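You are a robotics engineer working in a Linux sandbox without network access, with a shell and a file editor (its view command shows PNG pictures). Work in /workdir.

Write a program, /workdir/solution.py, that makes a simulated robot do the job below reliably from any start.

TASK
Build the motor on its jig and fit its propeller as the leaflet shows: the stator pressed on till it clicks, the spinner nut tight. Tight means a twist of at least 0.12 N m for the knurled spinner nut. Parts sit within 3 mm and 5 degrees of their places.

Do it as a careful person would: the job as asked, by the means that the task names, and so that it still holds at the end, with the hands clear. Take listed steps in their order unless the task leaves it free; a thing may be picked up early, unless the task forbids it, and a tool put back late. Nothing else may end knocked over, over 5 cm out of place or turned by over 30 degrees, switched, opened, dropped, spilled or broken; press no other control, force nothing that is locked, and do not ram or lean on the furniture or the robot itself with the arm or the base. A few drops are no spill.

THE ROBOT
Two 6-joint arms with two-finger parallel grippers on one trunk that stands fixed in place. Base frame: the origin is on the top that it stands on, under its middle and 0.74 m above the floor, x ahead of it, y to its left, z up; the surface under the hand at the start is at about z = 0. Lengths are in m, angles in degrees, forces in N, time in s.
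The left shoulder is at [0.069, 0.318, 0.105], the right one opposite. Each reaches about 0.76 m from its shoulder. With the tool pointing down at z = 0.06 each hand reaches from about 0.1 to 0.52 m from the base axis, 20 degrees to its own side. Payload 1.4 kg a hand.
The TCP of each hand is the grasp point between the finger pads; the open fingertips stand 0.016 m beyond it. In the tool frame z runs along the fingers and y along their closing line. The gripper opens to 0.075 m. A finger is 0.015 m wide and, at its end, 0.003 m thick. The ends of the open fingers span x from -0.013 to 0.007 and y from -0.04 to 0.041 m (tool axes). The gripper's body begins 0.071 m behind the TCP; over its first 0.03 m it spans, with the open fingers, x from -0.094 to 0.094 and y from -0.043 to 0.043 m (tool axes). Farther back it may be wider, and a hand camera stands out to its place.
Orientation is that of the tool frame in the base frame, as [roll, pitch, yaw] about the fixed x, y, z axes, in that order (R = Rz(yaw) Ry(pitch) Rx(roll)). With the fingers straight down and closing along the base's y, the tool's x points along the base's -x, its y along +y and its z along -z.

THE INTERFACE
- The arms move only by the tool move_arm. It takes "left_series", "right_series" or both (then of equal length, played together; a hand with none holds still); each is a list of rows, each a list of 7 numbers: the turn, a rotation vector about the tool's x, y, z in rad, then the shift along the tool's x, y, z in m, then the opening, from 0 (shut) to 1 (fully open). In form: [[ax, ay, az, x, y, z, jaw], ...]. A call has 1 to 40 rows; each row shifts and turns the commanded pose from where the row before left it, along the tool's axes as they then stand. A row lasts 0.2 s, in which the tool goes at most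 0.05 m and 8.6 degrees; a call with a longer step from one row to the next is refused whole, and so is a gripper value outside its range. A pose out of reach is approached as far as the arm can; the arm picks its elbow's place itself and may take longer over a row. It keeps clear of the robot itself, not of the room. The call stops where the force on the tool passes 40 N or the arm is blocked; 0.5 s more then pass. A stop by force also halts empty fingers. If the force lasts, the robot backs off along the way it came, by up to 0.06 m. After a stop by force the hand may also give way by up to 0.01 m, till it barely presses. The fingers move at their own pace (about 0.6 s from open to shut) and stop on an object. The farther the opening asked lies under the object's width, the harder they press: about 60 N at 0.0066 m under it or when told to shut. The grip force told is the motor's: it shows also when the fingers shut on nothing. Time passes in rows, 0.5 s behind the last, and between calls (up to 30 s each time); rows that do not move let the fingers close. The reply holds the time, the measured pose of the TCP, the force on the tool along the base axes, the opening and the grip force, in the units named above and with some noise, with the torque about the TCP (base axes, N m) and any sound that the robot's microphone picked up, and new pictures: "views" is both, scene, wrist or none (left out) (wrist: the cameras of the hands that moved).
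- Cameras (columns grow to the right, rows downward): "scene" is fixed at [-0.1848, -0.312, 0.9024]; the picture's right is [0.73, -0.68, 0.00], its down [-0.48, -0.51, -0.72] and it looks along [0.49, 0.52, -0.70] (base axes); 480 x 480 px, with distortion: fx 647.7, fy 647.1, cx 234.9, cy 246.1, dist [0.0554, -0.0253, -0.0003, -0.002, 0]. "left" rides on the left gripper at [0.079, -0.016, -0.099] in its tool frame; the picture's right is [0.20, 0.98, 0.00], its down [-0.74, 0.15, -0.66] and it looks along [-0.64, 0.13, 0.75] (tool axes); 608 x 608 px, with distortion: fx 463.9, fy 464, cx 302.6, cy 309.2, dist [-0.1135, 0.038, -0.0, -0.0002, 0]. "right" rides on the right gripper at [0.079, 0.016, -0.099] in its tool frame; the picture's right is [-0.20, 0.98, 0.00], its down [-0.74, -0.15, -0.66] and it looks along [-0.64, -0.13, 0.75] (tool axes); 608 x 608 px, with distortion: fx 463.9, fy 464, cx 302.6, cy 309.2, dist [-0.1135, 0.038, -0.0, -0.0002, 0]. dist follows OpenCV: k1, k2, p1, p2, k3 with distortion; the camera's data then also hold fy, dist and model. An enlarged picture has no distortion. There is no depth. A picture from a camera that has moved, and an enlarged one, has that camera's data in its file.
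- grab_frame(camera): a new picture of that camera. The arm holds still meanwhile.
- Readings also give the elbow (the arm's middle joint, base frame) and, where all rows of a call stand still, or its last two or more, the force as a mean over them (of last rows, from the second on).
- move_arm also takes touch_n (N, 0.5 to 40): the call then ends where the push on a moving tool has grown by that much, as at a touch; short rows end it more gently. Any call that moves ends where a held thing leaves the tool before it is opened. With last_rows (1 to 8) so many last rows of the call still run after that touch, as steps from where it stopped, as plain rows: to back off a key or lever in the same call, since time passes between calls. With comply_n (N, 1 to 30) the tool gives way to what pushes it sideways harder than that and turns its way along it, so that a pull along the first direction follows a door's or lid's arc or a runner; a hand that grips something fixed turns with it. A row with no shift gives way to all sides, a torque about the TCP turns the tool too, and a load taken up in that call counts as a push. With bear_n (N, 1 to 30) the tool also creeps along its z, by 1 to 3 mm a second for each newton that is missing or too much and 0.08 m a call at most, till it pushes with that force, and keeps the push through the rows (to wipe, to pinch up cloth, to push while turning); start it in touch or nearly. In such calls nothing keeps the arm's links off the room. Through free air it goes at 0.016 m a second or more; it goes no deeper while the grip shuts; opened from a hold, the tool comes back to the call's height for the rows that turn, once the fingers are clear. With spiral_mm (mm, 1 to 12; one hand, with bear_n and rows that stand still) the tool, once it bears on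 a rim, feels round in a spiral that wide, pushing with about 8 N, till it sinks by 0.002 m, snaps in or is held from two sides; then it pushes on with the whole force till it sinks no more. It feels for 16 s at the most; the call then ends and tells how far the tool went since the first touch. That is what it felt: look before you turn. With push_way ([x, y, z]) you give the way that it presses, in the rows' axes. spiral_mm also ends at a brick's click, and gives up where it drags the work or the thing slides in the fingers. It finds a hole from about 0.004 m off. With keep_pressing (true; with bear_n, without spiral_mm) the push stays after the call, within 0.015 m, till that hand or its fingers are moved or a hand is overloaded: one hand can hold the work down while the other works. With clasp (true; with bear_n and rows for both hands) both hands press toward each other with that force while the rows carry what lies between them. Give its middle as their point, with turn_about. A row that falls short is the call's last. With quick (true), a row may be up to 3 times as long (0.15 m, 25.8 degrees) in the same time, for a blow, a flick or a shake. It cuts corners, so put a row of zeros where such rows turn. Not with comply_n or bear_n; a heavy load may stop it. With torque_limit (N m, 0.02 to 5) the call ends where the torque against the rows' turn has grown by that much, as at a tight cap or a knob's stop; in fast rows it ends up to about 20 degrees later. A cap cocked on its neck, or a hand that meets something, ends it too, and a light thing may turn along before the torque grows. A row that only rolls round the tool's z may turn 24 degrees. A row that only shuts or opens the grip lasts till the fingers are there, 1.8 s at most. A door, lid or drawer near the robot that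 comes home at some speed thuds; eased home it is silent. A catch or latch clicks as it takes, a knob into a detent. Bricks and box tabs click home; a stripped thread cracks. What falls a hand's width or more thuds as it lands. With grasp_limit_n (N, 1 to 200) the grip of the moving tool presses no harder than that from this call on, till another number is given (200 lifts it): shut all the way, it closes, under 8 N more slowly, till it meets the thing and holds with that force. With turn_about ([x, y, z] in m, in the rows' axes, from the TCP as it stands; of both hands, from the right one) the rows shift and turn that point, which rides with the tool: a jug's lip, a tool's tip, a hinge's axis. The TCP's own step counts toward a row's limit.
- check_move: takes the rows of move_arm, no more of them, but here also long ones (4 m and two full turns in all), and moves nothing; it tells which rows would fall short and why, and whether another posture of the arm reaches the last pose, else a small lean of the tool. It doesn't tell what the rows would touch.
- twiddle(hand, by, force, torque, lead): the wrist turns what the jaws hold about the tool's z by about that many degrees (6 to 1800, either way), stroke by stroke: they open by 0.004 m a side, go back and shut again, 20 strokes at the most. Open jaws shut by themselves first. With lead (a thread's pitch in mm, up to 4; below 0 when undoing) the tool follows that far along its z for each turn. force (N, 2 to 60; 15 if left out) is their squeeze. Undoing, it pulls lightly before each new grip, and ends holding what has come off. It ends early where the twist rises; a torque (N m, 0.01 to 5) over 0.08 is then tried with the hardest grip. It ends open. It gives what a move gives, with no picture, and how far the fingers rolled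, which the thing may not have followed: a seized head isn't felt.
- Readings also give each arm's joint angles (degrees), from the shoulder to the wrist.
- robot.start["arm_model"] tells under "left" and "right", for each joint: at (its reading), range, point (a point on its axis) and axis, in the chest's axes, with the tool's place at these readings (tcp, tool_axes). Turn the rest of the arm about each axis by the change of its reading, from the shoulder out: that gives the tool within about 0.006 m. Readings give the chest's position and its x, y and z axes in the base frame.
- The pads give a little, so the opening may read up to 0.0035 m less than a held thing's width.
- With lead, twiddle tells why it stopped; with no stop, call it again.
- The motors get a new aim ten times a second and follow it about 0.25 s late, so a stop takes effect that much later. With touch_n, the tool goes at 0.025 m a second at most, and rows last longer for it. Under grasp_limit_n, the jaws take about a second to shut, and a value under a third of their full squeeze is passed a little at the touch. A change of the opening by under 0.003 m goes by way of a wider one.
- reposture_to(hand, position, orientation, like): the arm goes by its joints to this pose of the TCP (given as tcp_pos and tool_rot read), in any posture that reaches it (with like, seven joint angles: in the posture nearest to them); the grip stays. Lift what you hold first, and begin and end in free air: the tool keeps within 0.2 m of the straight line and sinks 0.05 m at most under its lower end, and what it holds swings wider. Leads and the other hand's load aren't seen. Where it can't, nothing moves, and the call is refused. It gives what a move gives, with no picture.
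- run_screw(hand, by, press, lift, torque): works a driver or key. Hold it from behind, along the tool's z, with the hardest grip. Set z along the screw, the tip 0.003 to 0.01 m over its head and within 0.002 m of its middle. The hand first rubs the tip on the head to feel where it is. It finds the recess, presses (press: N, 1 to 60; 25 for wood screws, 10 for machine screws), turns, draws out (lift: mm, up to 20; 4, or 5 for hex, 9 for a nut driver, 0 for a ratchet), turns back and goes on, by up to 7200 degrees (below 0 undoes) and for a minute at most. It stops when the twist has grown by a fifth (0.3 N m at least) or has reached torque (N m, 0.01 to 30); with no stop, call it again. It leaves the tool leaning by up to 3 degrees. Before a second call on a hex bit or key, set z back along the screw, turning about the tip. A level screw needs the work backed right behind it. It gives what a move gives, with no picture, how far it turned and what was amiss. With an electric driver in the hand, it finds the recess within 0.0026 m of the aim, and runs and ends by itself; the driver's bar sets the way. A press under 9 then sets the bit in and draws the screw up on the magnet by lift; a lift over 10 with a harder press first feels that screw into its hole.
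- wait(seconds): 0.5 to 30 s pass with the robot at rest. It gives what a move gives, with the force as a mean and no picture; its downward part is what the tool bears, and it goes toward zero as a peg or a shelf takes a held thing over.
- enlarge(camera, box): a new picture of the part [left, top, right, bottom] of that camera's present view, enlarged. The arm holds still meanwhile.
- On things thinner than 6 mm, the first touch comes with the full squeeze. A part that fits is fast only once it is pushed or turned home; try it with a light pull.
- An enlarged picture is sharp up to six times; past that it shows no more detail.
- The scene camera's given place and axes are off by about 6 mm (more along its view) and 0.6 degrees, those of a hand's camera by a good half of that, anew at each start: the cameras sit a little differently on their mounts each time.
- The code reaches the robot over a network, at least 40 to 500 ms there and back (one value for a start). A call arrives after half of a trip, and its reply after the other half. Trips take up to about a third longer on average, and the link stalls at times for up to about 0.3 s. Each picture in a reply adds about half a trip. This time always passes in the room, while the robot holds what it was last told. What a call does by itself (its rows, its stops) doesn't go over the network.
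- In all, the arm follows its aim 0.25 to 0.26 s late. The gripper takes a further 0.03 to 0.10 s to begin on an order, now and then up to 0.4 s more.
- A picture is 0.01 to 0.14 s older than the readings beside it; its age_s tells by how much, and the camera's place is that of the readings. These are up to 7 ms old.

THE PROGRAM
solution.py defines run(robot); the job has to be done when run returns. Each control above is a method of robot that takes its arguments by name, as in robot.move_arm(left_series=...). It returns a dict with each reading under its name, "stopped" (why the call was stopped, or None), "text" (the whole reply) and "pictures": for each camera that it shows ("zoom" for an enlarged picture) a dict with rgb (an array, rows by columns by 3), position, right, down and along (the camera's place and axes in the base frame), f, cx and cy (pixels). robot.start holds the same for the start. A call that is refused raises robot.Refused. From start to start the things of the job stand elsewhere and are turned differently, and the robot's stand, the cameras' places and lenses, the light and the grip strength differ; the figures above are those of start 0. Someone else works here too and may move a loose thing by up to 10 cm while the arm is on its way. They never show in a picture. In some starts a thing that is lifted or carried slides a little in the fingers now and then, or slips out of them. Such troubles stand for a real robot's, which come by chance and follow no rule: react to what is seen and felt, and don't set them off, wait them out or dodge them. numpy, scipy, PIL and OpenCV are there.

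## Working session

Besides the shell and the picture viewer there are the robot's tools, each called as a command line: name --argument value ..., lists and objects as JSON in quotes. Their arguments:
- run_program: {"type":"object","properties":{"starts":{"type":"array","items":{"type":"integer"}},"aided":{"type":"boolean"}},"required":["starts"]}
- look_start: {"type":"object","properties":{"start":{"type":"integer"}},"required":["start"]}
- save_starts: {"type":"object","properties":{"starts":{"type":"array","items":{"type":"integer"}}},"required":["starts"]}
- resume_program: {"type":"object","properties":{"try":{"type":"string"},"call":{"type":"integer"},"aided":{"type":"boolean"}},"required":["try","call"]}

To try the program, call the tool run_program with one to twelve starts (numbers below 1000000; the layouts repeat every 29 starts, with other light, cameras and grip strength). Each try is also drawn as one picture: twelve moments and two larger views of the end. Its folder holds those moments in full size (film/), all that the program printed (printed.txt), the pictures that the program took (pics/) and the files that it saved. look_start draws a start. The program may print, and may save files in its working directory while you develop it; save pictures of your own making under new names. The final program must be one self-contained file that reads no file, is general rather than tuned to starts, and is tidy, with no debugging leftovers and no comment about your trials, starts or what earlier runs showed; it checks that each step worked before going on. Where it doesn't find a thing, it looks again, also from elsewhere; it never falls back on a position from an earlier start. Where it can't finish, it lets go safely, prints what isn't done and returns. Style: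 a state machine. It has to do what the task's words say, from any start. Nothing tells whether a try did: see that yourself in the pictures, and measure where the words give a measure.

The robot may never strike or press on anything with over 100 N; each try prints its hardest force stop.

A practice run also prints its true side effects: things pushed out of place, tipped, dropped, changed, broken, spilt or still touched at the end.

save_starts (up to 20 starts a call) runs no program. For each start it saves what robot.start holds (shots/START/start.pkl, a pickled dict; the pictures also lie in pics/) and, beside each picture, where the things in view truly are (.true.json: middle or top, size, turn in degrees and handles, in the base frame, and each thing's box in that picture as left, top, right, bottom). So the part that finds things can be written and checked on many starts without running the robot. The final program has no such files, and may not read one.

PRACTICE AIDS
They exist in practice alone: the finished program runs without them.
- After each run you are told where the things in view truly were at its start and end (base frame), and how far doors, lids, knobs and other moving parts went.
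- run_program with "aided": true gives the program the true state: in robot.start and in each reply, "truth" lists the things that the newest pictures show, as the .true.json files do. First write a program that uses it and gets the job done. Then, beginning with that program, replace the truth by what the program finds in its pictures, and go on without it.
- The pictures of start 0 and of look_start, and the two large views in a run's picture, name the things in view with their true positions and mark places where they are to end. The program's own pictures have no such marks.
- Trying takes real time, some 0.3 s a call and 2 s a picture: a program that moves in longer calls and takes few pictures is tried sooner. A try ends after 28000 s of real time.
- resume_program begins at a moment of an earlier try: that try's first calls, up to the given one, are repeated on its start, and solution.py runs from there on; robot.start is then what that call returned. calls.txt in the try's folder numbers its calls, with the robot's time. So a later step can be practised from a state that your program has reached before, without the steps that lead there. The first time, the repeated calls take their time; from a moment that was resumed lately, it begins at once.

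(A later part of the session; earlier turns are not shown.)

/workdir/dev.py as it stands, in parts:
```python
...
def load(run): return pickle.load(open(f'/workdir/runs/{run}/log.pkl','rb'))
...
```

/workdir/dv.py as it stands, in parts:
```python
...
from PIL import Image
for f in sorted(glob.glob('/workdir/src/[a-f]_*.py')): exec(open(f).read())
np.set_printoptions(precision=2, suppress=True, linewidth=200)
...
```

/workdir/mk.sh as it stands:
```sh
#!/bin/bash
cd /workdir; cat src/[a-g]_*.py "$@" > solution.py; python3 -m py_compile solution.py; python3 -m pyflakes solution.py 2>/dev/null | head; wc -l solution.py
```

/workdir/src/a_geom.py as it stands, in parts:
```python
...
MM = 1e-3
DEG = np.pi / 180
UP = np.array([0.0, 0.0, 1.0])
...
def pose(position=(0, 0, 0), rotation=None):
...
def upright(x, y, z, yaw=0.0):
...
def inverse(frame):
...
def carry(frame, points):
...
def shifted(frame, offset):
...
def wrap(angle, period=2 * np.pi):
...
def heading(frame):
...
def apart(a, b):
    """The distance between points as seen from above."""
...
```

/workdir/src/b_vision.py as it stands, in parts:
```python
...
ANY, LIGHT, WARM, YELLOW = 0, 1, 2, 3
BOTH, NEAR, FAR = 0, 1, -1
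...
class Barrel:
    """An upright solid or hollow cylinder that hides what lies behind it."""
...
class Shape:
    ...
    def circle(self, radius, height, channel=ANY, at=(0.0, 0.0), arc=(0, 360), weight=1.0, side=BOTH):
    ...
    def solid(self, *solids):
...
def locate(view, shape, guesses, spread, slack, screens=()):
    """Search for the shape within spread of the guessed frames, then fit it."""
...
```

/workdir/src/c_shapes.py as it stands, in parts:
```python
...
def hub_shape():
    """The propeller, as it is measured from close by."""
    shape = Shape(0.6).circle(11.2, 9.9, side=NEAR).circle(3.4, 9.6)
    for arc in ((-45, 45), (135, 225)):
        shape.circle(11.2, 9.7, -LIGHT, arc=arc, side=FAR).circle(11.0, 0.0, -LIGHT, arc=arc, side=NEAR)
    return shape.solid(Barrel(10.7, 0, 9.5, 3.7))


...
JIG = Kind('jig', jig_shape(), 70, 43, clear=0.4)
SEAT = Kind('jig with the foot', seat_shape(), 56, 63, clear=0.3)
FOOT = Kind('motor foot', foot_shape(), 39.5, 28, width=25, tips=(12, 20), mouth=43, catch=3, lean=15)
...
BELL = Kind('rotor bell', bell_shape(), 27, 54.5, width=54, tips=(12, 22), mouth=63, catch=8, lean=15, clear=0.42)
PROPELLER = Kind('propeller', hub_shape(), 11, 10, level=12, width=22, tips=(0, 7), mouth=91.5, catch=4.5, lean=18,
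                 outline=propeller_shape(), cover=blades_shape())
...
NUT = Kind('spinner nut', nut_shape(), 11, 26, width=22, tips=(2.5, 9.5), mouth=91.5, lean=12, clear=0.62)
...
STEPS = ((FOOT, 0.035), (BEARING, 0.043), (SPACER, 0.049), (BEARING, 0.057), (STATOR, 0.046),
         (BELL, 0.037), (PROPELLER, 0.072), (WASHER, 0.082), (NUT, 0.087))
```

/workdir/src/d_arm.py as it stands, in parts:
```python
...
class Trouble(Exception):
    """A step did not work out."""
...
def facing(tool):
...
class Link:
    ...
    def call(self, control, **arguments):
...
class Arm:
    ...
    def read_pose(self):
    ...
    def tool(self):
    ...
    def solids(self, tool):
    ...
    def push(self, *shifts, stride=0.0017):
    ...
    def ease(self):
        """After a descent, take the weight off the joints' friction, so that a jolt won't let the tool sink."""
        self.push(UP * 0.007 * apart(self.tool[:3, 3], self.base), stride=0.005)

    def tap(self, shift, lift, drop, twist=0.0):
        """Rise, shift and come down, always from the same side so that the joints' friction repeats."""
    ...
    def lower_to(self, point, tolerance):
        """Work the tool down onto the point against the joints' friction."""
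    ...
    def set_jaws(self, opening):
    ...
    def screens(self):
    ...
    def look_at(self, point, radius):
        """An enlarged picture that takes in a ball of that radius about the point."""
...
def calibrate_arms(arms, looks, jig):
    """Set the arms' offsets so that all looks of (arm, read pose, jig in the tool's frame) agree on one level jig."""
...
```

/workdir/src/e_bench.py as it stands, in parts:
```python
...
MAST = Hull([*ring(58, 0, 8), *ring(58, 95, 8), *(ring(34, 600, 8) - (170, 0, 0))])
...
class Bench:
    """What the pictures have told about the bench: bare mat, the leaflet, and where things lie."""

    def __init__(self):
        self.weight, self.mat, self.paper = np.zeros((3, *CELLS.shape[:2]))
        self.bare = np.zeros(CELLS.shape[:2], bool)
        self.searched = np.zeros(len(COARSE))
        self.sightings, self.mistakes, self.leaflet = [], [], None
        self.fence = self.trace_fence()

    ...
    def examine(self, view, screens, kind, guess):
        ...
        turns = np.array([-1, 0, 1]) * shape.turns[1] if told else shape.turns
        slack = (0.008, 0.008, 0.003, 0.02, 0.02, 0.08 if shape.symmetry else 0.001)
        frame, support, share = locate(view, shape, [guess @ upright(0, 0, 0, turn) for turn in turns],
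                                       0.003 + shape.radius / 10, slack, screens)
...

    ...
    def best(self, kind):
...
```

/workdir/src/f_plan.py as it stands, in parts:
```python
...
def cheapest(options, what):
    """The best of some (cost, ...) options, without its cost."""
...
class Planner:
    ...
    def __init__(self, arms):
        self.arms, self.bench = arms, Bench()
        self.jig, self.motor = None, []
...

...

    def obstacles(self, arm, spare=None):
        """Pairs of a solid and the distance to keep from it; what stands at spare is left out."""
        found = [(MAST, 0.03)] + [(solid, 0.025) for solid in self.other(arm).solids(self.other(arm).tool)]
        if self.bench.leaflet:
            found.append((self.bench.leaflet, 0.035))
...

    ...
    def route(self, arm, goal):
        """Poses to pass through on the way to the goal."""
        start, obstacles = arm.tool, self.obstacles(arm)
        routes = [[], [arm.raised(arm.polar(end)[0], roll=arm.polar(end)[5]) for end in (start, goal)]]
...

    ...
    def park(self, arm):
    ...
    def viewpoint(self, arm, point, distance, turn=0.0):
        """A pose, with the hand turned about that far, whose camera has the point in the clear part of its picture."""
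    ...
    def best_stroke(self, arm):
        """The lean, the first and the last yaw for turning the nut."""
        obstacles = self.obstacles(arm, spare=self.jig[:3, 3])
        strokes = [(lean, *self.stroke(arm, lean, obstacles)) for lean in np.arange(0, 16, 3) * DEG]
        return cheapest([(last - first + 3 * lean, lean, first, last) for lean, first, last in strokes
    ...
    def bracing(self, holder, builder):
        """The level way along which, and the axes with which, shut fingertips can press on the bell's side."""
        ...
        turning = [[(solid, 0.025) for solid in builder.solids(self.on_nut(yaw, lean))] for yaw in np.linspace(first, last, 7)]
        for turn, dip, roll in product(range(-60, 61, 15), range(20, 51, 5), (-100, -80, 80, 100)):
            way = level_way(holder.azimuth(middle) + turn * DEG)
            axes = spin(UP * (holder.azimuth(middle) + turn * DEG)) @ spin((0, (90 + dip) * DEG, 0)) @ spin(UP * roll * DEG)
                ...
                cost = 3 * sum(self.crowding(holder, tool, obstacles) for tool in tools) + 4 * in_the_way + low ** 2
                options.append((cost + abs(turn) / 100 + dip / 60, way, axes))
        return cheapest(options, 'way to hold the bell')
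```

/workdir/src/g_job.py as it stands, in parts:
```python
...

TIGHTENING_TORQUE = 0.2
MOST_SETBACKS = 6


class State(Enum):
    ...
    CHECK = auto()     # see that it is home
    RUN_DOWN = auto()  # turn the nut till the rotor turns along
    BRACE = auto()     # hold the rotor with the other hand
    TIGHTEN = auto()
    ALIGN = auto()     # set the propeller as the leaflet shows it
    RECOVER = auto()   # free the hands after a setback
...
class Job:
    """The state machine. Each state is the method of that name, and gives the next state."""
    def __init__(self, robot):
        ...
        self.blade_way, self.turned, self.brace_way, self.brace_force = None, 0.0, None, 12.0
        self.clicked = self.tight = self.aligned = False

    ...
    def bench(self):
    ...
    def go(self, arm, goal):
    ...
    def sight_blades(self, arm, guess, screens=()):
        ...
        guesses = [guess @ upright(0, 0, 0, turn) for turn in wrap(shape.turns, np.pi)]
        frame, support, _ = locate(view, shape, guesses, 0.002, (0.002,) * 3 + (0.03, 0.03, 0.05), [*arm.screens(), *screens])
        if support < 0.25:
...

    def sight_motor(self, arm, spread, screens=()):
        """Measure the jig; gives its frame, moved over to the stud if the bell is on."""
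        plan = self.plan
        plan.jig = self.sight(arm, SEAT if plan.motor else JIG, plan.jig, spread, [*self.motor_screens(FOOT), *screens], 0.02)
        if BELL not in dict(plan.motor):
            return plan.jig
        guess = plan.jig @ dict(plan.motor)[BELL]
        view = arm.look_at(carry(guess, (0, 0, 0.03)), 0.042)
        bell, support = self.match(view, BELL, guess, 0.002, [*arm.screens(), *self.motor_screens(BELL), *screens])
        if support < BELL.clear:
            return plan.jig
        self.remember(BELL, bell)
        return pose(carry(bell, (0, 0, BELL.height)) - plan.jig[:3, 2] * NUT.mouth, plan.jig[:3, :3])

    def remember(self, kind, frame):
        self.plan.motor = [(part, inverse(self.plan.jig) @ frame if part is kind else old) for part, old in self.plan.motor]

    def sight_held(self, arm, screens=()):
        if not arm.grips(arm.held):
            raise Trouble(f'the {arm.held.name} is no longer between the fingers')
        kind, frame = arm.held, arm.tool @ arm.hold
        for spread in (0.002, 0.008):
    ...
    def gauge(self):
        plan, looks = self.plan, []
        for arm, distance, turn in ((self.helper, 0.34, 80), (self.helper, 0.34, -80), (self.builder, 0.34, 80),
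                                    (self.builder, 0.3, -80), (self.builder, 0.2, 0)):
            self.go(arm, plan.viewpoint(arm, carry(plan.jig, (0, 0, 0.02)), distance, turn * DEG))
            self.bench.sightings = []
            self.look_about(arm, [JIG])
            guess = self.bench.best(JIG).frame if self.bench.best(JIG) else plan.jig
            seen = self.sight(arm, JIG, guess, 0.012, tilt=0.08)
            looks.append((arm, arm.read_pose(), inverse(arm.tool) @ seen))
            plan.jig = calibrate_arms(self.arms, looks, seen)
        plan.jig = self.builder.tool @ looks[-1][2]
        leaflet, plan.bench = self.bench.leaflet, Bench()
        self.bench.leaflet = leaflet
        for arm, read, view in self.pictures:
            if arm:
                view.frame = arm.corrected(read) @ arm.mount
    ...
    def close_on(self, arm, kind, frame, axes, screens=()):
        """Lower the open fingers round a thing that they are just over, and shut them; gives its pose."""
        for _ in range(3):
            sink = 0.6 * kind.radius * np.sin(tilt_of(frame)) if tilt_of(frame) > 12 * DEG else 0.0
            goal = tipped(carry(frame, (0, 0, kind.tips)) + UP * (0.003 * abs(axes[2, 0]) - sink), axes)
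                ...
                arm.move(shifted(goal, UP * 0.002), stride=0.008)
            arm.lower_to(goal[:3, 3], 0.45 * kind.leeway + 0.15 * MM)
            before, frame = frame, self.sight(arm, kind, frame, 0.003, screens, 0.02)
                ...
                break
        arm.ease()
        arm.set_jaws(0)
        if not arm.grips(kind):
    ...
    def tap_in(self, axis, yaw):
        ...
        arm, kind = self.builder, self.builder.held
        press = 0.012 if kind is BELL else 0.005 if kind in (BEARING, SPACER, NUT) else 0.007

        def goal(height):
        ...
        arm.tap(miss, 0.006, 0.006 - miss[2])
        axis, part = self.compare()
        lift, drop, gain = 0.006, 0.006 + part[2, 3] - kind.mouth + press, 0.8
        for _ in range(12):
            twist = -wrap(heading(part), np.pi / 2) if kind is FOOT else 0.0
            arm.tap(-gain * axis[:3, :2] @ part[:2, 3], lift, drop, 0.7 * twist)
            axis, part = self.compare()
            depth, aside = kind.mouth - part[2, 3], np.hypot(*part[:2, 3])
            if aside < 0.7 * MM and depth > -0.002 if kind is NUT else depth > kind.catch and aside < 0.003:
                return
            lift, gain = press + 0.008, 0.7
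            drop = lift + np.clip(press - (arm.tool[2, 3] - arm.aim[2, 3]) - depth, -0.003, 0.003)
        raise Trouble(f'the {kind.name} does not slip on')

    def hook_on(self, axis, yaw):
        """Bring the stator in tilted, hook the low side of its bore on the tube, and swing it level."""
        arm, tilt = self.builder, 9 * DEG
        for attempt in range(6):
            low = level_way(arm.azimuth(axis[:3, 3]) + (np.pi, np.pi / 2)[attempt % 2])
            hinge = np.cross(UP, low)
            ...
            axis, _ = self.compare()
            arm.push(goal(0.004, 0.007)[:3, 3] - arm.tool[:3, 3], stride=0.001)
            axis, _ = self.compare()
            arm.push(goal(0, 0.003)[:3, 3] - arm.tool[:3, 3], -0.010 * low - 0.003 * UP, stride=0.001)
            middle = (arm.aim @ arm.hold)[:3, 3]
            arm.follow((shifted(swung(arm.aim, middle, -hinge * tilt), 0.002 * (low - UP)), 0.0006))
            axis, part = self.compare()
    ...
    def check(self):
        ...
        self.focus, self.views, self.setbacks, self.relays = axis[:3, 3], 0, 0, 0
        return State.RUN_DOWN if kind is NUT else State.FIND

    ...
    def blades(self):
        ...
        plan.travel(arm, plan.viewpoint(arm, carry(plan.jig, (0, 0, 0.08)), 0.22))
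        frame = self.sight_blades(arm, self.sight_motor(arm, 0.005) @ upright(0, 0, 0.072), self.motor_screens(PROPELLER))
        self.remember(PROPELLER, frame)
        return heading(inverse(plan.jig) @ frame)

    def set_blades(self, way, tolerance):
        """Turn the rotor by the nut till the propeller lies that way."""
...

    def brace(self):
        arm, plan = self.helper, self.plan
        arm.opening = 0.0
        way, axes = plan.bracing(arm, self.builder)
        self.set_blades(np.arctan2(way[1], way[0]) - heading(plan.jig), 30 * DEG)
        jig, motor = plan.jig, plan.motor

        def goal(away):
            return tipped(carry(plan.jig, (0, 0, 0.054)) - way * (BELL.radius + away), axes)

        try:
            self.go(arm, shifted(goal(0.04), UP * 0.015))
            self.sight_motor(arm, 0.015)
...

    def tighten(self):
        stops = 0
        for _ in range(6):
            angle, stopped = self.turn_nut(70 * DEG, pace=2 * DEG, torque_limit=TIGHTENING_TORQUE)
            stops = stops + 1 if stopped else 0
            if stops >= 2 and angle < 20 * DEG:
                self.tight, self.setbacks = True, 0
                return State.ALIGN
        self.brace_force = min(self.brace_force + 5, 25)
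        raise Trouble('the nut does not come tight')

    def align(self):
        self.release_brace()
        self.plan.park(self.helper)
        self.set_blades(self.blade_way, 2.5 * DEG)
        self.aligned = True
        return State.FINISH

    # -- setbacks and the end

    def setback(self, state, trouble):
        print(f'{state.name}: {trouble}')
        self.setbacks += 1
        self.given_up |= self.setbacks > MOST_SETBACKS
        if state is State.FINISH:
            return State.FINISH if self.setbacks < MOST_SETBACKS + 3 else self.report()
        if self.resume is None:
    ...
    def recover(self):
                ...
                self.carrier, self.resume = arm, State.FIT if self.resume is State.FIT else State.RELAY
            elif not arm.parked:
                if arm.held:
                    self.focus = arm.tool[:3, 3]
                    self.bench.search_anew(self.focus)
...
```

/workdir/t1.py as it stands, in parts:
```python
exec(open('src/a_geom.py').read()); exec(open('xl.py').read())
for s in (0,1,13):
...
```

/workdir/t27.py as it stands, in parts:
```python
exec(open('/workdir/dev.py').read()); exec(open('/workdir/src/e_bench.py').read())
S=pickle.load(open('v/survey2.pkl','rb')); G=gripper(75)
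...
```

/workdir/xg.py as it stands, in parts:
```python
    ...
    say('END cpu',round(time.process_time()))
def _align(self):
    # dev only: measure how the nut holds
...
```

```bash
cd /workdir && (grep 'REL motor' runs/023_start14/out.txt; grep 'REL motor' runs/023_start5/out.txt;  grep 'REL stator' runs/023_start13/out.txt; grep 'REL stator' runs/023_start8/out.txt; grep 'REL red' runs/023_start4/out.txt) | cut -c1-170; awk '$1>=2261 && $1<2291' runs/023_start4/out.txt | cut -c1-200;  awk '$1>=202 && $1<275' runs/023_start13/out.txt | grep -v about| cut -c1-150
```

```text
  92.4 REL motor foot [-1.7  0.3 57.1] [0.  0.3] yaw 0.6 hold [-5.2 -0.2 35.3] [14.9  0.6] lag [-2.  -2.1 -0.2] F [-0.8, 0.0, -2.2]
  97.8 REL motor foot [ 0.4 -0.3 50.4] [-0.   0.1] yaw -0.3 hold [-5.2 -0.2 35.3] [14.9  0.6] lag [ 0.8 -0.8  3.2] F [1.5, 0.8, 0.7]
 102.7 REL motor foot [ 1.2  0.6 43.3] [-0.6 -0.3] yaw -0.2 hold [-5.2 -0.2 35.3] [15.   0.6] lag [ 1.8  0.3 10. ] F [0.8, 0.0, 4.2]
 107.0 REL motor foot [ 0.2 -0.  41.2] [-0.5 -0.3] yaw 0.2 hold [-5.2 -0.2 35.2] [15.   0.6] lag [ 1.6 -0.2  6.1] F [-0.9, 0.4, 1.0]
 111.5 REL motor foot [ 0.1  1.4 43.3] [-0.6 -0.4] yaw 0.3 hold [-5.2 -0.2 35.3] [15.   0.5] lag [1.9 0.4 6.8] F [0.6, 1.7, 1.0]
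 116.2 REL motor foot [-0.2  0.5 40.2] [-0.4 -0.3] yaw -0.0 hold [-5.2 -0.2 35.2] [15.   0.5] lag [1.5 1.1 4. ] F [1.2, 0.6, 1.1]
 120.7 REL motor foot [-0.2  0.4 40.4] [-0.4 -0.3] yaw -0.1 hold [-5.2 -0.2 35.3] [15.   0.5] lag [1.5 1.1 4.5] F [0.1, 1.9, 1.1]
 125.2 REL motor foot [ 1.2  1.  43.4] [-0.7 -0.5] yaw 0.1 hold [-5.2 -0.2 35.2] [15.1  0.5] lag [2.6 2.  7.3] F [0.5, 1.0, 3.0]
 129.8 REL motor foot [-0.4 -0.1 39.7] [-0.4 -0.3] yaw 0.1 hold [-5.3 -0.2 35.3] [15.1  0.5] lag [1.8 1.4 4. ] F [1.9, 1.0, 0.6]
 131.7 REL motor foot [ 0.2  0.2 37.5] [-0.6 -0.4] yaw 0.1 hold [-5.2 -0.2 35.2] [15.1  0.5] lag [2.  1.9 5.9] F [-1.0, 0.8, 0.2]
 137.7 REL motor foot [ 0.2 -0.1 35.5] [-0.5 -0.7] yaw 0.1 hold [-5.2 -0.1 35.2] [15.1  0.5] lag [2.2 1.9 9.2] F [1.7, 0.3, 3.8]
 248.2 REL motor foot [ 0.9  1.2 55. ] [-0.2 -0.5] yaw 0.1 hold [ 2.2 -0.  34.3] [-2.8  0.1] lag [-0.2  1.6 -2.3] F [0.7, -1.4, 0.5]
 255.0 REL motor foot [ 2.2 -0.8 43.5] [-0.2 -0.2] yaw 0.1 hold [ 2.2 -0.  34.3] [-2.8  0.1] lag [ 0.5  1.  -4.7] F [0.2, -1.3, -0.3]
 260.2 REL motor foot [ 1.7 -1.4 43.2] [-0.  0.] yaw 0.1 hold [ 2.2 -0.  34.3] [-2.8  0.1] lag [0.9 1.6 2.2] F [2.1, -2.5, 5.0]
 266.1 REL motor foot [ 1.  -1.7 43.4] [0.3 0.4] yaw -0.3 hold [ 2.3 -0.  34.3] [-3.   0.1] lag [2.1 2.5 5.3] F [4.8, -3.4, 7.0]
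 272.1 REL motor foot [ 1.7 -0.  43.3] [0.4 0.4] yaw 0.1 hold [ 2.3 -0.  34.3] [-3.1  0.1] lag [1.1 3.5 7.2] F [2.8, -2.1, 8.0]
 277.9 REL motor foot [ 0.2  0.1 35.3] [-0.2 -0.2] yaw 0.1 hold [ 2.3 -0.1 34.3] [-3.1  0.1] lag [ 1.6  3.  -0.4] F [3.1, -2.0, 4.1]
 280.7 REL motor foot [ 0.2  0.1 35.2] [0. 0.] yaw 0.1 hold [ 2.3 -0.1 34.2] [-3.   0.2] lag [1.9 3.5 3.8] F [3.1, -1.5, 8.1]
 444.5 REL stator [ 1.6 -3.  77.9] [-0.6  4. ] yaw 32.5 hold [-0.6  0.2 20.7] [4.1 0.2] lag [1.9 0.7 1.3] F [-1.9, 0.9, -2.0]
 447.2 REL stator [-0.1 12.4 70.8] [-1.3  9.3] yaw 18.9 hold [-0.2  0.1 20.3] [ 4.5 -0.1] lag [-0.   1.7  0.4] F [1.6, -2.1, -0.4]
 450.5 REL stator [ 0.2 10.5 70.7] [-1.4  9.7] yaw 19.2 hold [-0.2  0.1 20.3] [ 4.6 -0.1] lag [-2.6  4.7  4. ] F [-2.2, 1.8, -0.5]
 458.7 REL stator [ 1.4 -2.3 62.3] [0.1 0.3] yaw 19.1 hold [-0.2  0.1 20.3] [ 4.6 -0.1] lag [-5.   6.   8.1] F [-2.8, 2.7, 0.1]
 464.5 REL stator [ 9.5 -1.3 73.7] [8.7 1.4] yaw 19.0 hold [-0.2  0.1 20.3] [ 4.5 -0.1] lag [1.7 0.4 3.3] F [2.1, -1.6, 0.9]
 467.6 REL stator [ 9.2 -0.2 65.2] [8.8 1.2] yaw 18.9 hold [-0.2  0.1 20.3] [ 4.5 -0.1] lag [3.2 0.2 2.1] F [1.6, -0.5, 0.5]
 474.6 REL stator [-0.5 -0.2 56. ] [ 0.5 -0.2] yaw 19.0 hold [-0.2  0.1 20.3] [ 4.6 -0.1] lag [4.8 2.6 0.7] F [1.0, 0.9, -1.0]
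 479.7 REL stator [-0.3 -0.5 46.4] [0.5 0.1] yaw 18.8 hold [-0.2  0.1 20.3] [ 4.6 -0.1] lag [2.1 0.6 8.7] F [1.9, -1.9, 2.8]
 486.0 REL stator [-0.  -0.4 45.4] [0.3 0.5] yaw 19.1 hold [-0.3  0.1 20.3] [ 5.  -0.2] lag [ 2.2  0.4 13.6] F [3.7, -4.0, 7.8]
1124.5 REL stator [-0.2 -0.3 74.2] [0.1 0.2] yaw 40.6 hold [ 0.2  0.  19.3] [0.  0.1] lag [-0.6  0.2 -1.1] F [2.7, 1.5, 1.0]
1127.0 REL stator [-10.7  -5.3  71.5] [-7.5 -4.3] yaw 40.5 hold [ 0.3 -0.  19.3] [0.  0.1] lag [-1.6 -0.5 -0. ] F [3.2, 0.7, -0.4]
1129.7 REL stator [-8.2 -3.5 70. ] [-7.9 -4.5] yaw 40.6 hold [ 0.2 -0.  19.4] [0.  0.1] lag [-3.6 -0.8  3.3] F [-1.0, -0.4, -0.2]
1137.3 REL stator [-2.1 -0.7 62.6] [0.6 0.1] yaw 40.6 hold [ 0.3  0.  19.4] [0.  0.1] lag [-9.5 -4.1  8.6] F [-3.5, -2.6, 0.9]
1142.8 REL stator [-2.6 10.6 74.4] [-5.   7.4] yaw 40.1 hold [ 0.3 -0.  19.3] [0.  0.1] lag [1.6 1.  4.6] F [0.9, 0.2, 0.4]
1145.9 REL stator [-4.6  9.2 64.9] [-4.6  7.6] yaw 40.1 hold [ 0.3  0.  19.3] [0.  0.1] lag [0.3 3.  3.1] F [1.0, 0.5, 0.2]
1152.8 REL stator [ 0.4 -0.3 56.1] [0.3 0.3] yaw 40.6 hold [ 0.3  0.  19.3] [0.  0.1] lag [-1.7  6.1  1.1] F [0.7, 3.0, -0.4]
1157.8 REL stator [ 0.4  0.  45.6] [-0.2 -0. ] yaw 40.4 hold [ 0.2 -0.  19.4] [0.2 0.1] lag [-0.8  2.5  8.4] F [1.1, 0.6, 3.1]
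1723.2 REL red washer [  1.4  -0.1 107.4] [ 0.4 -0.1] yaw -28.2 hold [-0.1 -0.  17.6] [-2.1 -0.3] lag [0.4 0.8 0.6] F [1.1, 0.5, 1.0]
1728.9 REL red washer [-1.9  1.7 96.6] [0.5 0.4] yaw -28.1 hold [ 0.2  0.  17.2] [-2.7 -0.4] lag [-1.8  1.4 -1.9] F [2.7, 2.8, 1.3]
1734.1 REL red washer [-1.2  1.1 92.2] [ 0.  -0.2] yaw -27.9 hold [ 0.2  0.  17.2] [-2.5 -0.5] lag [-2.1  1.2  5.6] F [2.6, 3.8, 5.3]
1739.4 REL red washer [ 0.1  1.2 92.2] [-0.2 -0.3] yaw -27.9 hold [ 0.2  0.  17.2] [-2.5 -0.5] lag [-1.9  2.   7.5] F [3.3, 3.8, 6.4]
1744.5 REL red washer [ 1.1  0.2 92.1] [-0.4 -0.5] yaw -27.9 hold [ 0.1  0.1 17.3] [-2.5 -0.5] lag [-0.7  1.8  7.8] F [1.7, 2.7, 5.2]
1749.3 REL red washer [ 0.2 -0.4 86. ] [-0.3 -0.4] yaw -28.0 hold [ 0.   0.  17.4] [-2.2 -0.5] lag [-1.   1.4  2. ] F [1.0, 0.1, 1.5]
1751.8 REL red washer [ 0.1 -0.6 82.6] [-0.1 -0.2] yaw -28.0 hold [ 0.   0.  17.4] [-2.3 -0.4] lag [-1.1  1.5  3.9] F [2.4, 2.2, 4.5]
2261.2    nut turned 48.6 True total 1872
2261.2 !! TROUBLE TIGHTEN the nut does not come tight
2261.2 == RECOVER spinner nut
2270.8 == BRACE spinner nut
2272.2    route right 0 stops to [309.8 -68.4 178.6] crowd 0.0 slack 5.2
2274.2    #518 jig with the foot [330.7 -50.4  -0.1] tilt [-0.3 -0.4] yaw -0.1 sup 0.23 moved [-0.1 -0.1 -1. ]
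2274.2    #519 jig with the foot [330.8 -50.3  -0.5] tilt [-0.6 -0.6] yaw -0.5 sup 0.24 moved [ 0.1 -0.1 -1.4]
2274.2 !! TROUBLE BRACE the jig with the foot is not to be seen where it should be
2274.2 == RECOVER spinner nut
2283.7 == BRACE spinner nut
2283.7 !! TROUBLE BRACE there is no room to turn the nut
2283.7 == RECOVER spinner nut
2290.2 == BRACE spinner nut
2290.2 !! TROUBLE BRACE there is no room to turn the nut
2290.2 == RECOVER spinner nut
 202.2    #44 bearing [512.  211.3  15.2] tilt [-0.2 -0.2] yaw -0.0 sup 0.97 moved [-1.5  0.   2.1]
 202.2    grasp by left direct True roll 56 lean 3 strip -2.3638157999345366
 202.2 == GRASP bearing
 202.2    route left 2 stops to [511.4 210.7  53.5] crowd 0.0 slack 3.6
 208.7    #45 bearing [512.2 212.6  13.7] tilt [-0.3 -0.5] yaw -0.0 sup 0.99 moved [ 0.2  1.3 -1.5]
 210.9    #46 bearing [512.1 211.7  14.2] tilt [-0.3 -0.2] yaw -0.0 sup 0.98 moved [-0.1 -0.8  0.5]
 213.2    #47 bearing [512.2 211.6  14. ] tilt [-0.4 -0.3] yaw -0.0 sup 0.98 moved [ 0.1 -0.2 -0.2]
 215.4    closed [ 1.1 -0.1 20.7] w 17.7 51.1
 221.4    #48 bearing [511.3 210.4  14. ] tilt [-0.2 -0.4] yaw -0.0 sup 0.98 moved [-0.8 -1.2 -0. ]
 223.8 !! TROUBLE GRASP the fingers did not close on the bearing
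 223.8 == RECOVER bearing
 227.0 == FIND bearing
 227.0 == INSPECT bearing
 227.0    grasp by left direct True roll 56 lean 3 strip -2.3638157999345366
 227.0    route left 0 stops to [484.2 204.5 125.3] crowd 0.0 slack 8.7
 229.8    #50 bearing [511.9 211.9  14.9] tilt [-0.4 -0.3] yaw -0.0 sup 0.97 moved [-0.9 -0.9  2.1]
 229.8    grasp by left direct True roll 55 lean 3 strip -2.374358638625703
 229.8 == GRASP bearing
 229.8    route left 0 stops to [511.3 211.3  53.2] crowd 0.0 slack 7.6
 233.5    #51 bearing [511.1 211.2  13.1] tilt [-0.2 -0.5] yaw -0.0 sup 0.99 moved [-0.8 -0.7 -1.7]
 235.7    #52 bearing [511.  210.4  14. ] tilt [-0.2 -0.5] yaw -0.0 sup 0.98 moved [-0.2 -0.9  0.8]
 245.4    #53 bearing [511.8 209.7  14.6] tilt [-0.3 -0.3] yaw -0.0 sup 0.98 moved [ 0.8 -0.6  0.7]
 254.4    #54 bearing [511.1 209.7  14.2] tilt [-0.3 -0.3] yaw -0.0 sup 0.98 moved [-0.7 -0.  -0.5]
 256.9 !! TROUBLE GRASP the fingers did not close on the bearing
 256.9 == RECOVER bearing
 260.1 == FIND bearing
 260.1 == INSPECT bearing
 260.1    grasp by left direct True roll 55 lean 3 strip -2.374358638625703
 260.1    route left 2 stops to [488.7 228.7 125. ] crowd 0.0 slack 5.8
 266.7    #56 bearing [511.4 209.9  15.5] tilt [-0.1 -0.3] yaw -0.0 sup 0.97 moved [-1.8  2.   4.1]
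 266.7    grasp by left direct True roll 55 lean 3 strip -2.3748758162779966
 266.7 == GRASP bearing
 266.7    route left 2 stops to [510.8 209.3  53.8] crowd 0.0 slack 3.7
```

```bash
cd /workdir && cat > ed.py <<'E'
def sub(p,a,b,n=1):
    s=open(p).read(); assert s.count(a)>=1,(p,a); assert n==0 or s.count(a)==n,(p,a,s.count(a)); open(p,'w').write(s.replace(a,b))
def between(p,a,b,new):
    s=open(p).read(); i=s.index(a); j=s.index(b,i) if b else len(s); open(p,'w').write(s[:i]+new+s[j:])
A,B,C,D,E,F,G=['/workdir/src/'+n for n in ('a_geom.py','b_vision.py','c_shapes.py','d_arm.py','e_bench.py','f_plan.py','g_job.py')]
X='/workdir/xg.py'
E
python3 - <<'E'
exec(open('ed.py').read())
# hub scale
sub(C,"circle(11.2, 9.9, side=NEAR).circle(3.4, 9.6)","circle(11.0, 9.9, side=NEAR).circle(3.33, 9.6)")
sub(C,"shape.circle(11.2, 9.7, -LIGHT, arc=arc, side=FAR).circle(11.0, 0.0,","shape.circle(11.0, 9.7, -LIGHT, arc=arc, side=FAR).circle(10.85, 0.0,")
sub(C,"return shape.solid(Barrel(10.7, 0, 9.5, 3.7))","return shape.solid(Barrel(10.5, 0, 9.5, 3.7))")
sub(C,"mouth=91.5, catch=4.5, lean=18","mouth=91.5, catch=3.5, lean=18")
# doubt
sub(E,'''    """What the pictures have told about the bench: bare mat, the leaflet, and where things lie."""

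    def __init__(self):
''','''    """What the pictures have told about the bench: bare mat, the leaflet, and where things lie.

    doubt is how far a thing may seem to lie off its level, through errors in the cameras' places.
    """

    def __init__(self, doubt):
        self.doubt = doubt
''')
sub(E,'''        slack = (0.008, 0.008, 0.003, 0.02, 0.02, 0.08 if shape.symmetry else 0.001)
''','''        tilt = 0.015 + 2 * self.doubt
        slack = (0.008, 0.008, self.doubt, tilt, tilt, 0.08 if shape.symmetry else 0.001)
''')
sub(F,"self.arms, self.bench = arms, Bench()","self.arms, self.bench = arms, Bench(doubt=0.036)")
sub(G,"self.bench.leaflet, Bench()","self.bench.leaflet, Bench(doubt=0.003)")
# the other arm
between(F,"    def obstacles(","        if self.bench.leaflet:",'''    def obstacles(self, arm, spare=None, at_once=False):
        """Pairs of a solid and the distance to keep from it; what stands at spare is left out.

        The other arm counts if it is parked, or if there will be no parking it first.
        """
        other, found = self.other(arm), [(MAST, 0.03)]
        if other.parked or at_once:
            found += [(solid, 0.025) for solid in other.solids(other.tool)]
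''')
sub(F,"start, obstacles = arm.tool, self.obstacles(arm)","start, obstacles = arm.tool, self.obstacles(arm, at_once=True)")
sub(F,'''        if not arm.parked:
            obstacles = self.obstacles(arm)
''','''        if not arm.parked:
            obstacles = self.obstacles(arm, at_once=True)
''')
sub(F,"obstacles = self.obstacles(arm, spare=self.jig[:3, 3])\n        strokes","obstacles = self.obstacles(arm, spare=self.jig[:3, 3], at_once=True)\n        strokes")
sub(F,'''        for turn, dip, roll in product(range(-60, 61, 15), range(20, 51, 5), (-100, -80, 80, 100)):
''','''        for turn, dip, roll in product(range(-60, 61, 10), range(20, 51, 5), (-100, -80, 80, 100)):
''')
sub(F,'''                options.append((cost + abs(turn) / 100 + dip / 60, way, axes))
        return cheapest(options, 'way to hold the bell')
''','''                options.append((cost + abs(turn) / 100 + dip / 60 + 0.7 * self.blade_over(way), way, axes))
        return cheapest(options, 'way to hold the bell')

    def blade_over(self, way):
        """Whether a blade is where a hand would come along that way."""
        return abs(way @ (self.jig @ dict(self.motor)[PROPELLER])[:3, 1]) > np.cos(40 * DEG)
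''')
# gauge
between(G,"        for arm, distance, turn in ((self.helper, 0.34, 80)","        plan.jig = self.builder.tool",'''        for arm, distance, turn in ((self.helper, 0.34, 80), (self.helper, 0.34, -80), (self.builder, 0.34, 80),
                                    (self.builder, 0.3, -80), (self.builder, 0.2, 0)):
            turn += (0, 40, -40)[self.setbacks % 3]
            self.go(arm, plan.viewpoint(arm, carry(plan.jig, (0, 0, 0.02)), distance, turn * DEG))
            self.bench.sightings = []
            self.look_about(arm, [JIG])
            if self.bench.best(JIG):
                seen = self.sight(arm, JIG, self.bench.best(JIG).frame, 0.005, tilt=0.08)
                looks.append((arm, arm.read_pose(), inverse(arm.tool) @ seen))
                plan.jig = calibrate_arms(self.arms, looks, seen)
        if len(looks) < 4 or not self.bench.best(JIG):
            self.resume, self.views = State.SCOUT, 0
            raise Trouble('the jig is not to be seen from all sides')
''')
# ease
sub(D,"self.push(UP * 0.007 * apart(","self.push(UP * 0.004 * apart(")
sub(G,'''shut them; gives its pose."""
''','''shut them; gives its pose."""
        aim = arm.aim
''')
sub(G,'''        arm.ease()
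''','''        if arm.aim is not aim:
            arm.ease()
''')
sub(G,"arm.lower_to(goal[:3, 3], 0.45 * kind.leeway + 0.15 * MM)","arm.lower_to(goal[:3, 3], 0.3 * kind.leeway + 0.3 * MM)")
# motor sight
between(G,"    def sight_motor(","    def remember(",'''    def sight_motor(self, arm, spread, screens=()):
        """Measure the jig; gives its frame, moved over to the stud if the bell is on."""
        plan, parts = self.plan, dict(self.plan.motor)
        try:
            plan.jig = self.sight(arm, SEAT if parts else JIG, plan.jig, spread, [*self.motor_screens(FOOT), *screens], 0.02)
        except Trouble:
            if BELL not in parts:
                raise
            bell = self.sight(arm, BELL, plan.jig @ parts[BELL], spread, [*self.motor_screens(BELL), *screens])
            plan.jig = shifted(plan.jig, bell[:3, 3] - (plan.jig @ parts[BELL])[:3, 3])
        if BELL not in parts:
            return plan.jig
        guess = plan.jig @ parts[BELL]
        view = arm.look_at(carry(guess, (0, 0, 0.03)), 0.042)
        bell, support = self.match(view, BELL, guess, 0.002, [*arm.screens(), *self.motor_screens(BELL), *screens])
        if support < BELL.clear:
            return plan.jig
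        self.remember(BELL, bell)
        return pose(carry(bell, (0, 0, BELL.height)) - plan.jig[:3, 2] * NUT.mouth, plan.jig[:3, :3])

''')
sub(G,"locate(view, shape, guesses, 0.002, (0.002,) * 3 + (0.03, 0.03, 0.05)","locate(view, shape, guesses, 0.005, (0.004, 0.004, 0.002, 0.03, 0.03, 0.05)")
# taps
between(G,"        axis, part = self.compare()\n        lift, drop, gain","    def hook_on(",'''        axis, part = self.compare()
        press += arm.tool[2, 3] - arm.aim[2, 3]
        lift, drop, gain = 0.006, 0.006 + part[2, 3] - kind.mouth + force, 0.8
        for _ in range(12):
            twist = -wrap(heading(part), np.pi / 2) if kind is FOOT else 0.0
            arm.tap(-gain * axis[:3, :2] @ part[:2, 3], lift, drop, 0.7 * twist)
            axis, part = self.compare()
            if 1.2 * MM < kind.mouth - part[2, 3] < kind.catch:
                arm.push(-UP * 0.003)
                axis, part = self.compare()
            depth, aside = kind.mouth - part[2, 3], np.hypot(*part[:2, 3])
            if aside < 0.7 * MM and depth > -0.002 if kind is NUT else depth > kind.catch and aside < 0.003:
                return
            lift, gain = force + 0.008, 0.7
            drop = lift + np.clip(press - (arm.tool[2, 3] - arm.aim[2, 3]) - depth, -0.004, 0.004)
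        raise Trouble(f'the {kind.name} does not slip on')

''')
sub(G,"        press += arm.tool[2, 3] - arm.aim[2, 3]\n","        press = force + arm.tool[2, 3] - arm.aim[2, 3]\n")
sub(G,"        press = 0.012 if kind is BELL","        force = 0.012 if kind is BELL")
sub(G,'''            arm.push(goal(0.004, 0.007)[:3, 3] - arm.tool[:3, 3], stride=0.001)
''','''            arm.push(goal(0.004, 0.007)[:3, 3] - arm.tool[:3, 3], stride=0.001)
            for _ in range(3):
                if arm.tool[2, 3] > goal(0.005, 0.007)[2, 3]:
                    arm.push(UP * (goal(0.004, 0.007)[2, 3] - arm.tool[2, 3]))
''')
# nut
sub(G,'''    RUN_DOWN = auto()  # turn the nut till the rotor turns along
    BRACE = auto()     # hold the rotor with the other hand
    TIGHTEN = auto()
''','''    BRACE = auto()     # hold the rotor with the other hand
    TIGHTEN = auto()   # one stroke of the nut
''')
sub(G,"return State.RUN_DOWN if kind is NUT","return State.BRACE if kind is NUT")
sub(G,'''        frame = self.sight_blades(arm, self.sight_motor(arm, 0.005) @ upright(0, 0, 0.072), self.motor_screens(PROPELLER))
''','''        frame = self.sight_blades(arm, plan.jig @ upright(0, 0, dict(STEPS)[PROPELLER]), self.motor_screens(PROPELLER))
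''')
between(G,"    def set_blades(","        jig, motor = plan.jig, plan.motor",'''    def brace(self):
        arm, plan = self.helper, self.plan
        arm.opening = 0.0
        plan.park(arm)
        self.blades()
        way, axes = plan.bracing(arm, self.builder)
        if plan.blade_over(way):
            self.turned += self.turn_nut(150 * DEG)[0]
            if self.turned > MOST_TURNING:
                raise Trouble('the propeller does not turn out of the way')
            return State.BRACE
''')
between(G,"    def tighten(self):","    # -- setbacks and the end",'''    def tighten(self):
        pace = 7 * DEG if self.turned < FREE_TURNING else 2.5 * DEG
        angle, stopped = self.turn_nut(200 * DEG, pace=pace, torque_limit=TIGHTENING_TORQUE)
        self.turned += angle
        self.stops = self.stops + 1 if stopped else 0
        if self.stops >= 2 and angle < 12 * DEG:
            self.tight, self.setbacks = True, 0
            return State.ALIGN
        if self.turned > MOST_TURNING or self.stops > 6:
            self.turned, self.stops, self.brace_force = MOST_TURNING - 600 * DEG, 0, min(self.brace_force + 5, 25)
            raise Trouble('the nut does not come tight')
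        return State.TIGHTEN

    def align(self):
        """The tight nut turns the rotor along; it is only ever turned clockwise."""
        self.release_brace()
        self.plan.park(self.helper)
        for _ in range(6):
            miss = (self.blades() - self.blade_way + 3 * DEG) % np.pi - 3 * DEG
            if miss < 3 * DEG:
                self.aligned = True
                return State.FINISH
            self.turn_nut(miss, pace=(5 if miss > 30 * DEG else 2) * DEG)
        raise Trouble('the propeller does not turn to its place')

''')
sub(G,"TIGHTENING_TORQUE = 0.2\n","TIGHTENING_TORQUE = 0.2\nFREE_TURNING, MOST_TURNING = 950 * DEG, 2700 * DEG\n")
sub(G,"self.clicked = self.tight = self.aligned = False","self.stops, self.clicked, self.tight, self.aligned = 0, False, False, False")
between(X,"def _align(self):",None,'''PROBE=1
def truth(self):
    T={t['name'].split()[-1]:t for t in self.link.call('grab_frame',camera=self.helper.side).get('truth',[])}
    g=lambda k:(T[k].get('yaw'),T[k].get('centre')[2]) if k in T else None
    return f"nut {g('nut')} bell {g('bell')} washer {g('washer')} prop {g('propeller')}"
def _tighten(self):
    self.brace_force=16
    say('   TRUTH',truth(self))
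    for lim in (0.06,0.1,0.15,0.2,0.26,0.33,0.42,0.55):
        for k in range(12 if lim<.07 else 3):
            a,st=self.turn_nut(200*DEG if lim<.16 else 80*DEG,pace=(7 if self.turned<FREE_TURNING else 2.5)*DEG,torque_limit=lim); self.turned+=a
            say('   PROBE',lim,round(a/DEG,1),st,truth(self),self.link.heard)
            if st and (a<12*DEG or lim>.07): break
        if 'crack' in self.link.heard or not st: break
        if lim==0.2:
            for ul in (0.05,0.1,0.15,0.2):
                arm=self.builder; arm.set_jaws(0); b=facing(arm.tool); fr=self.plan.jig@dict(self.plan.motor)[NUT]
                s2=self.twist_nut(fr[:3,3]-arm.tool[:3,1]*(inverse(arm.tool)@fr)[1,3],-14*DEG,pace=1*DEG,torque_limit=ul)
                say('   PROBE UNDO',ul,s2,round(wrap(facing(arm.tool)-b)/DEG,1),truth(self))
                if not s2: break
            arm.set_jaws(0.042)
    self.tight=True
    return State.ALIGN
if PROBE: Job.tighten=_tighten
''')
E
./mk.sh xg.py; python3 - <<'E'
import json,glob
print(json.load(open(glob.glob('/workdir/shots/0/pics/*scene.true.json')[0]))[:2] if isinstance(json.load(open(glob.glob('/workdir/shots/0/pics/*scene.true.json')[0])),list) else str(json.load(open(glob.glob('/workdir/shots/0/pics/*scene.true.json')[0])))[:600])
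E
```

```text
2212 solution.py
{'time_s': 0.0, 'things': [{'name': 'motor foot', 'centre': [0.279, 0.699, 0.014], 'size': [0.079, 0.079, 0.028], 'yaw': 156.0, 'tilt': 0, 'foot_top_z': [0.0, 0.028], 'box': [67, 190, 87, 216]}, {'name': 'ball bearing', 'centre': [0.368, 0.613, 0.017], 'size': [0.019, 0.019, 0.006], 'yaw': -90.0, 'tilt': 0, 'foot_top_z': [0.014, 0.02], 'box': [121, 195, 131, 204]}, {'name': 'ball bearing', 'centre': [0.368, 0.509, 0.017], 'size': [0.019, 0.019, 0.006], 'yaw': -90.0, 'tilt': 0, 'foot_top_z': [0.014, 0.02], 'box': [151, 220, 161, 228]}, {'name': 'brass spacer', 'centre': [0.368, 0.561, 0.018], '
```

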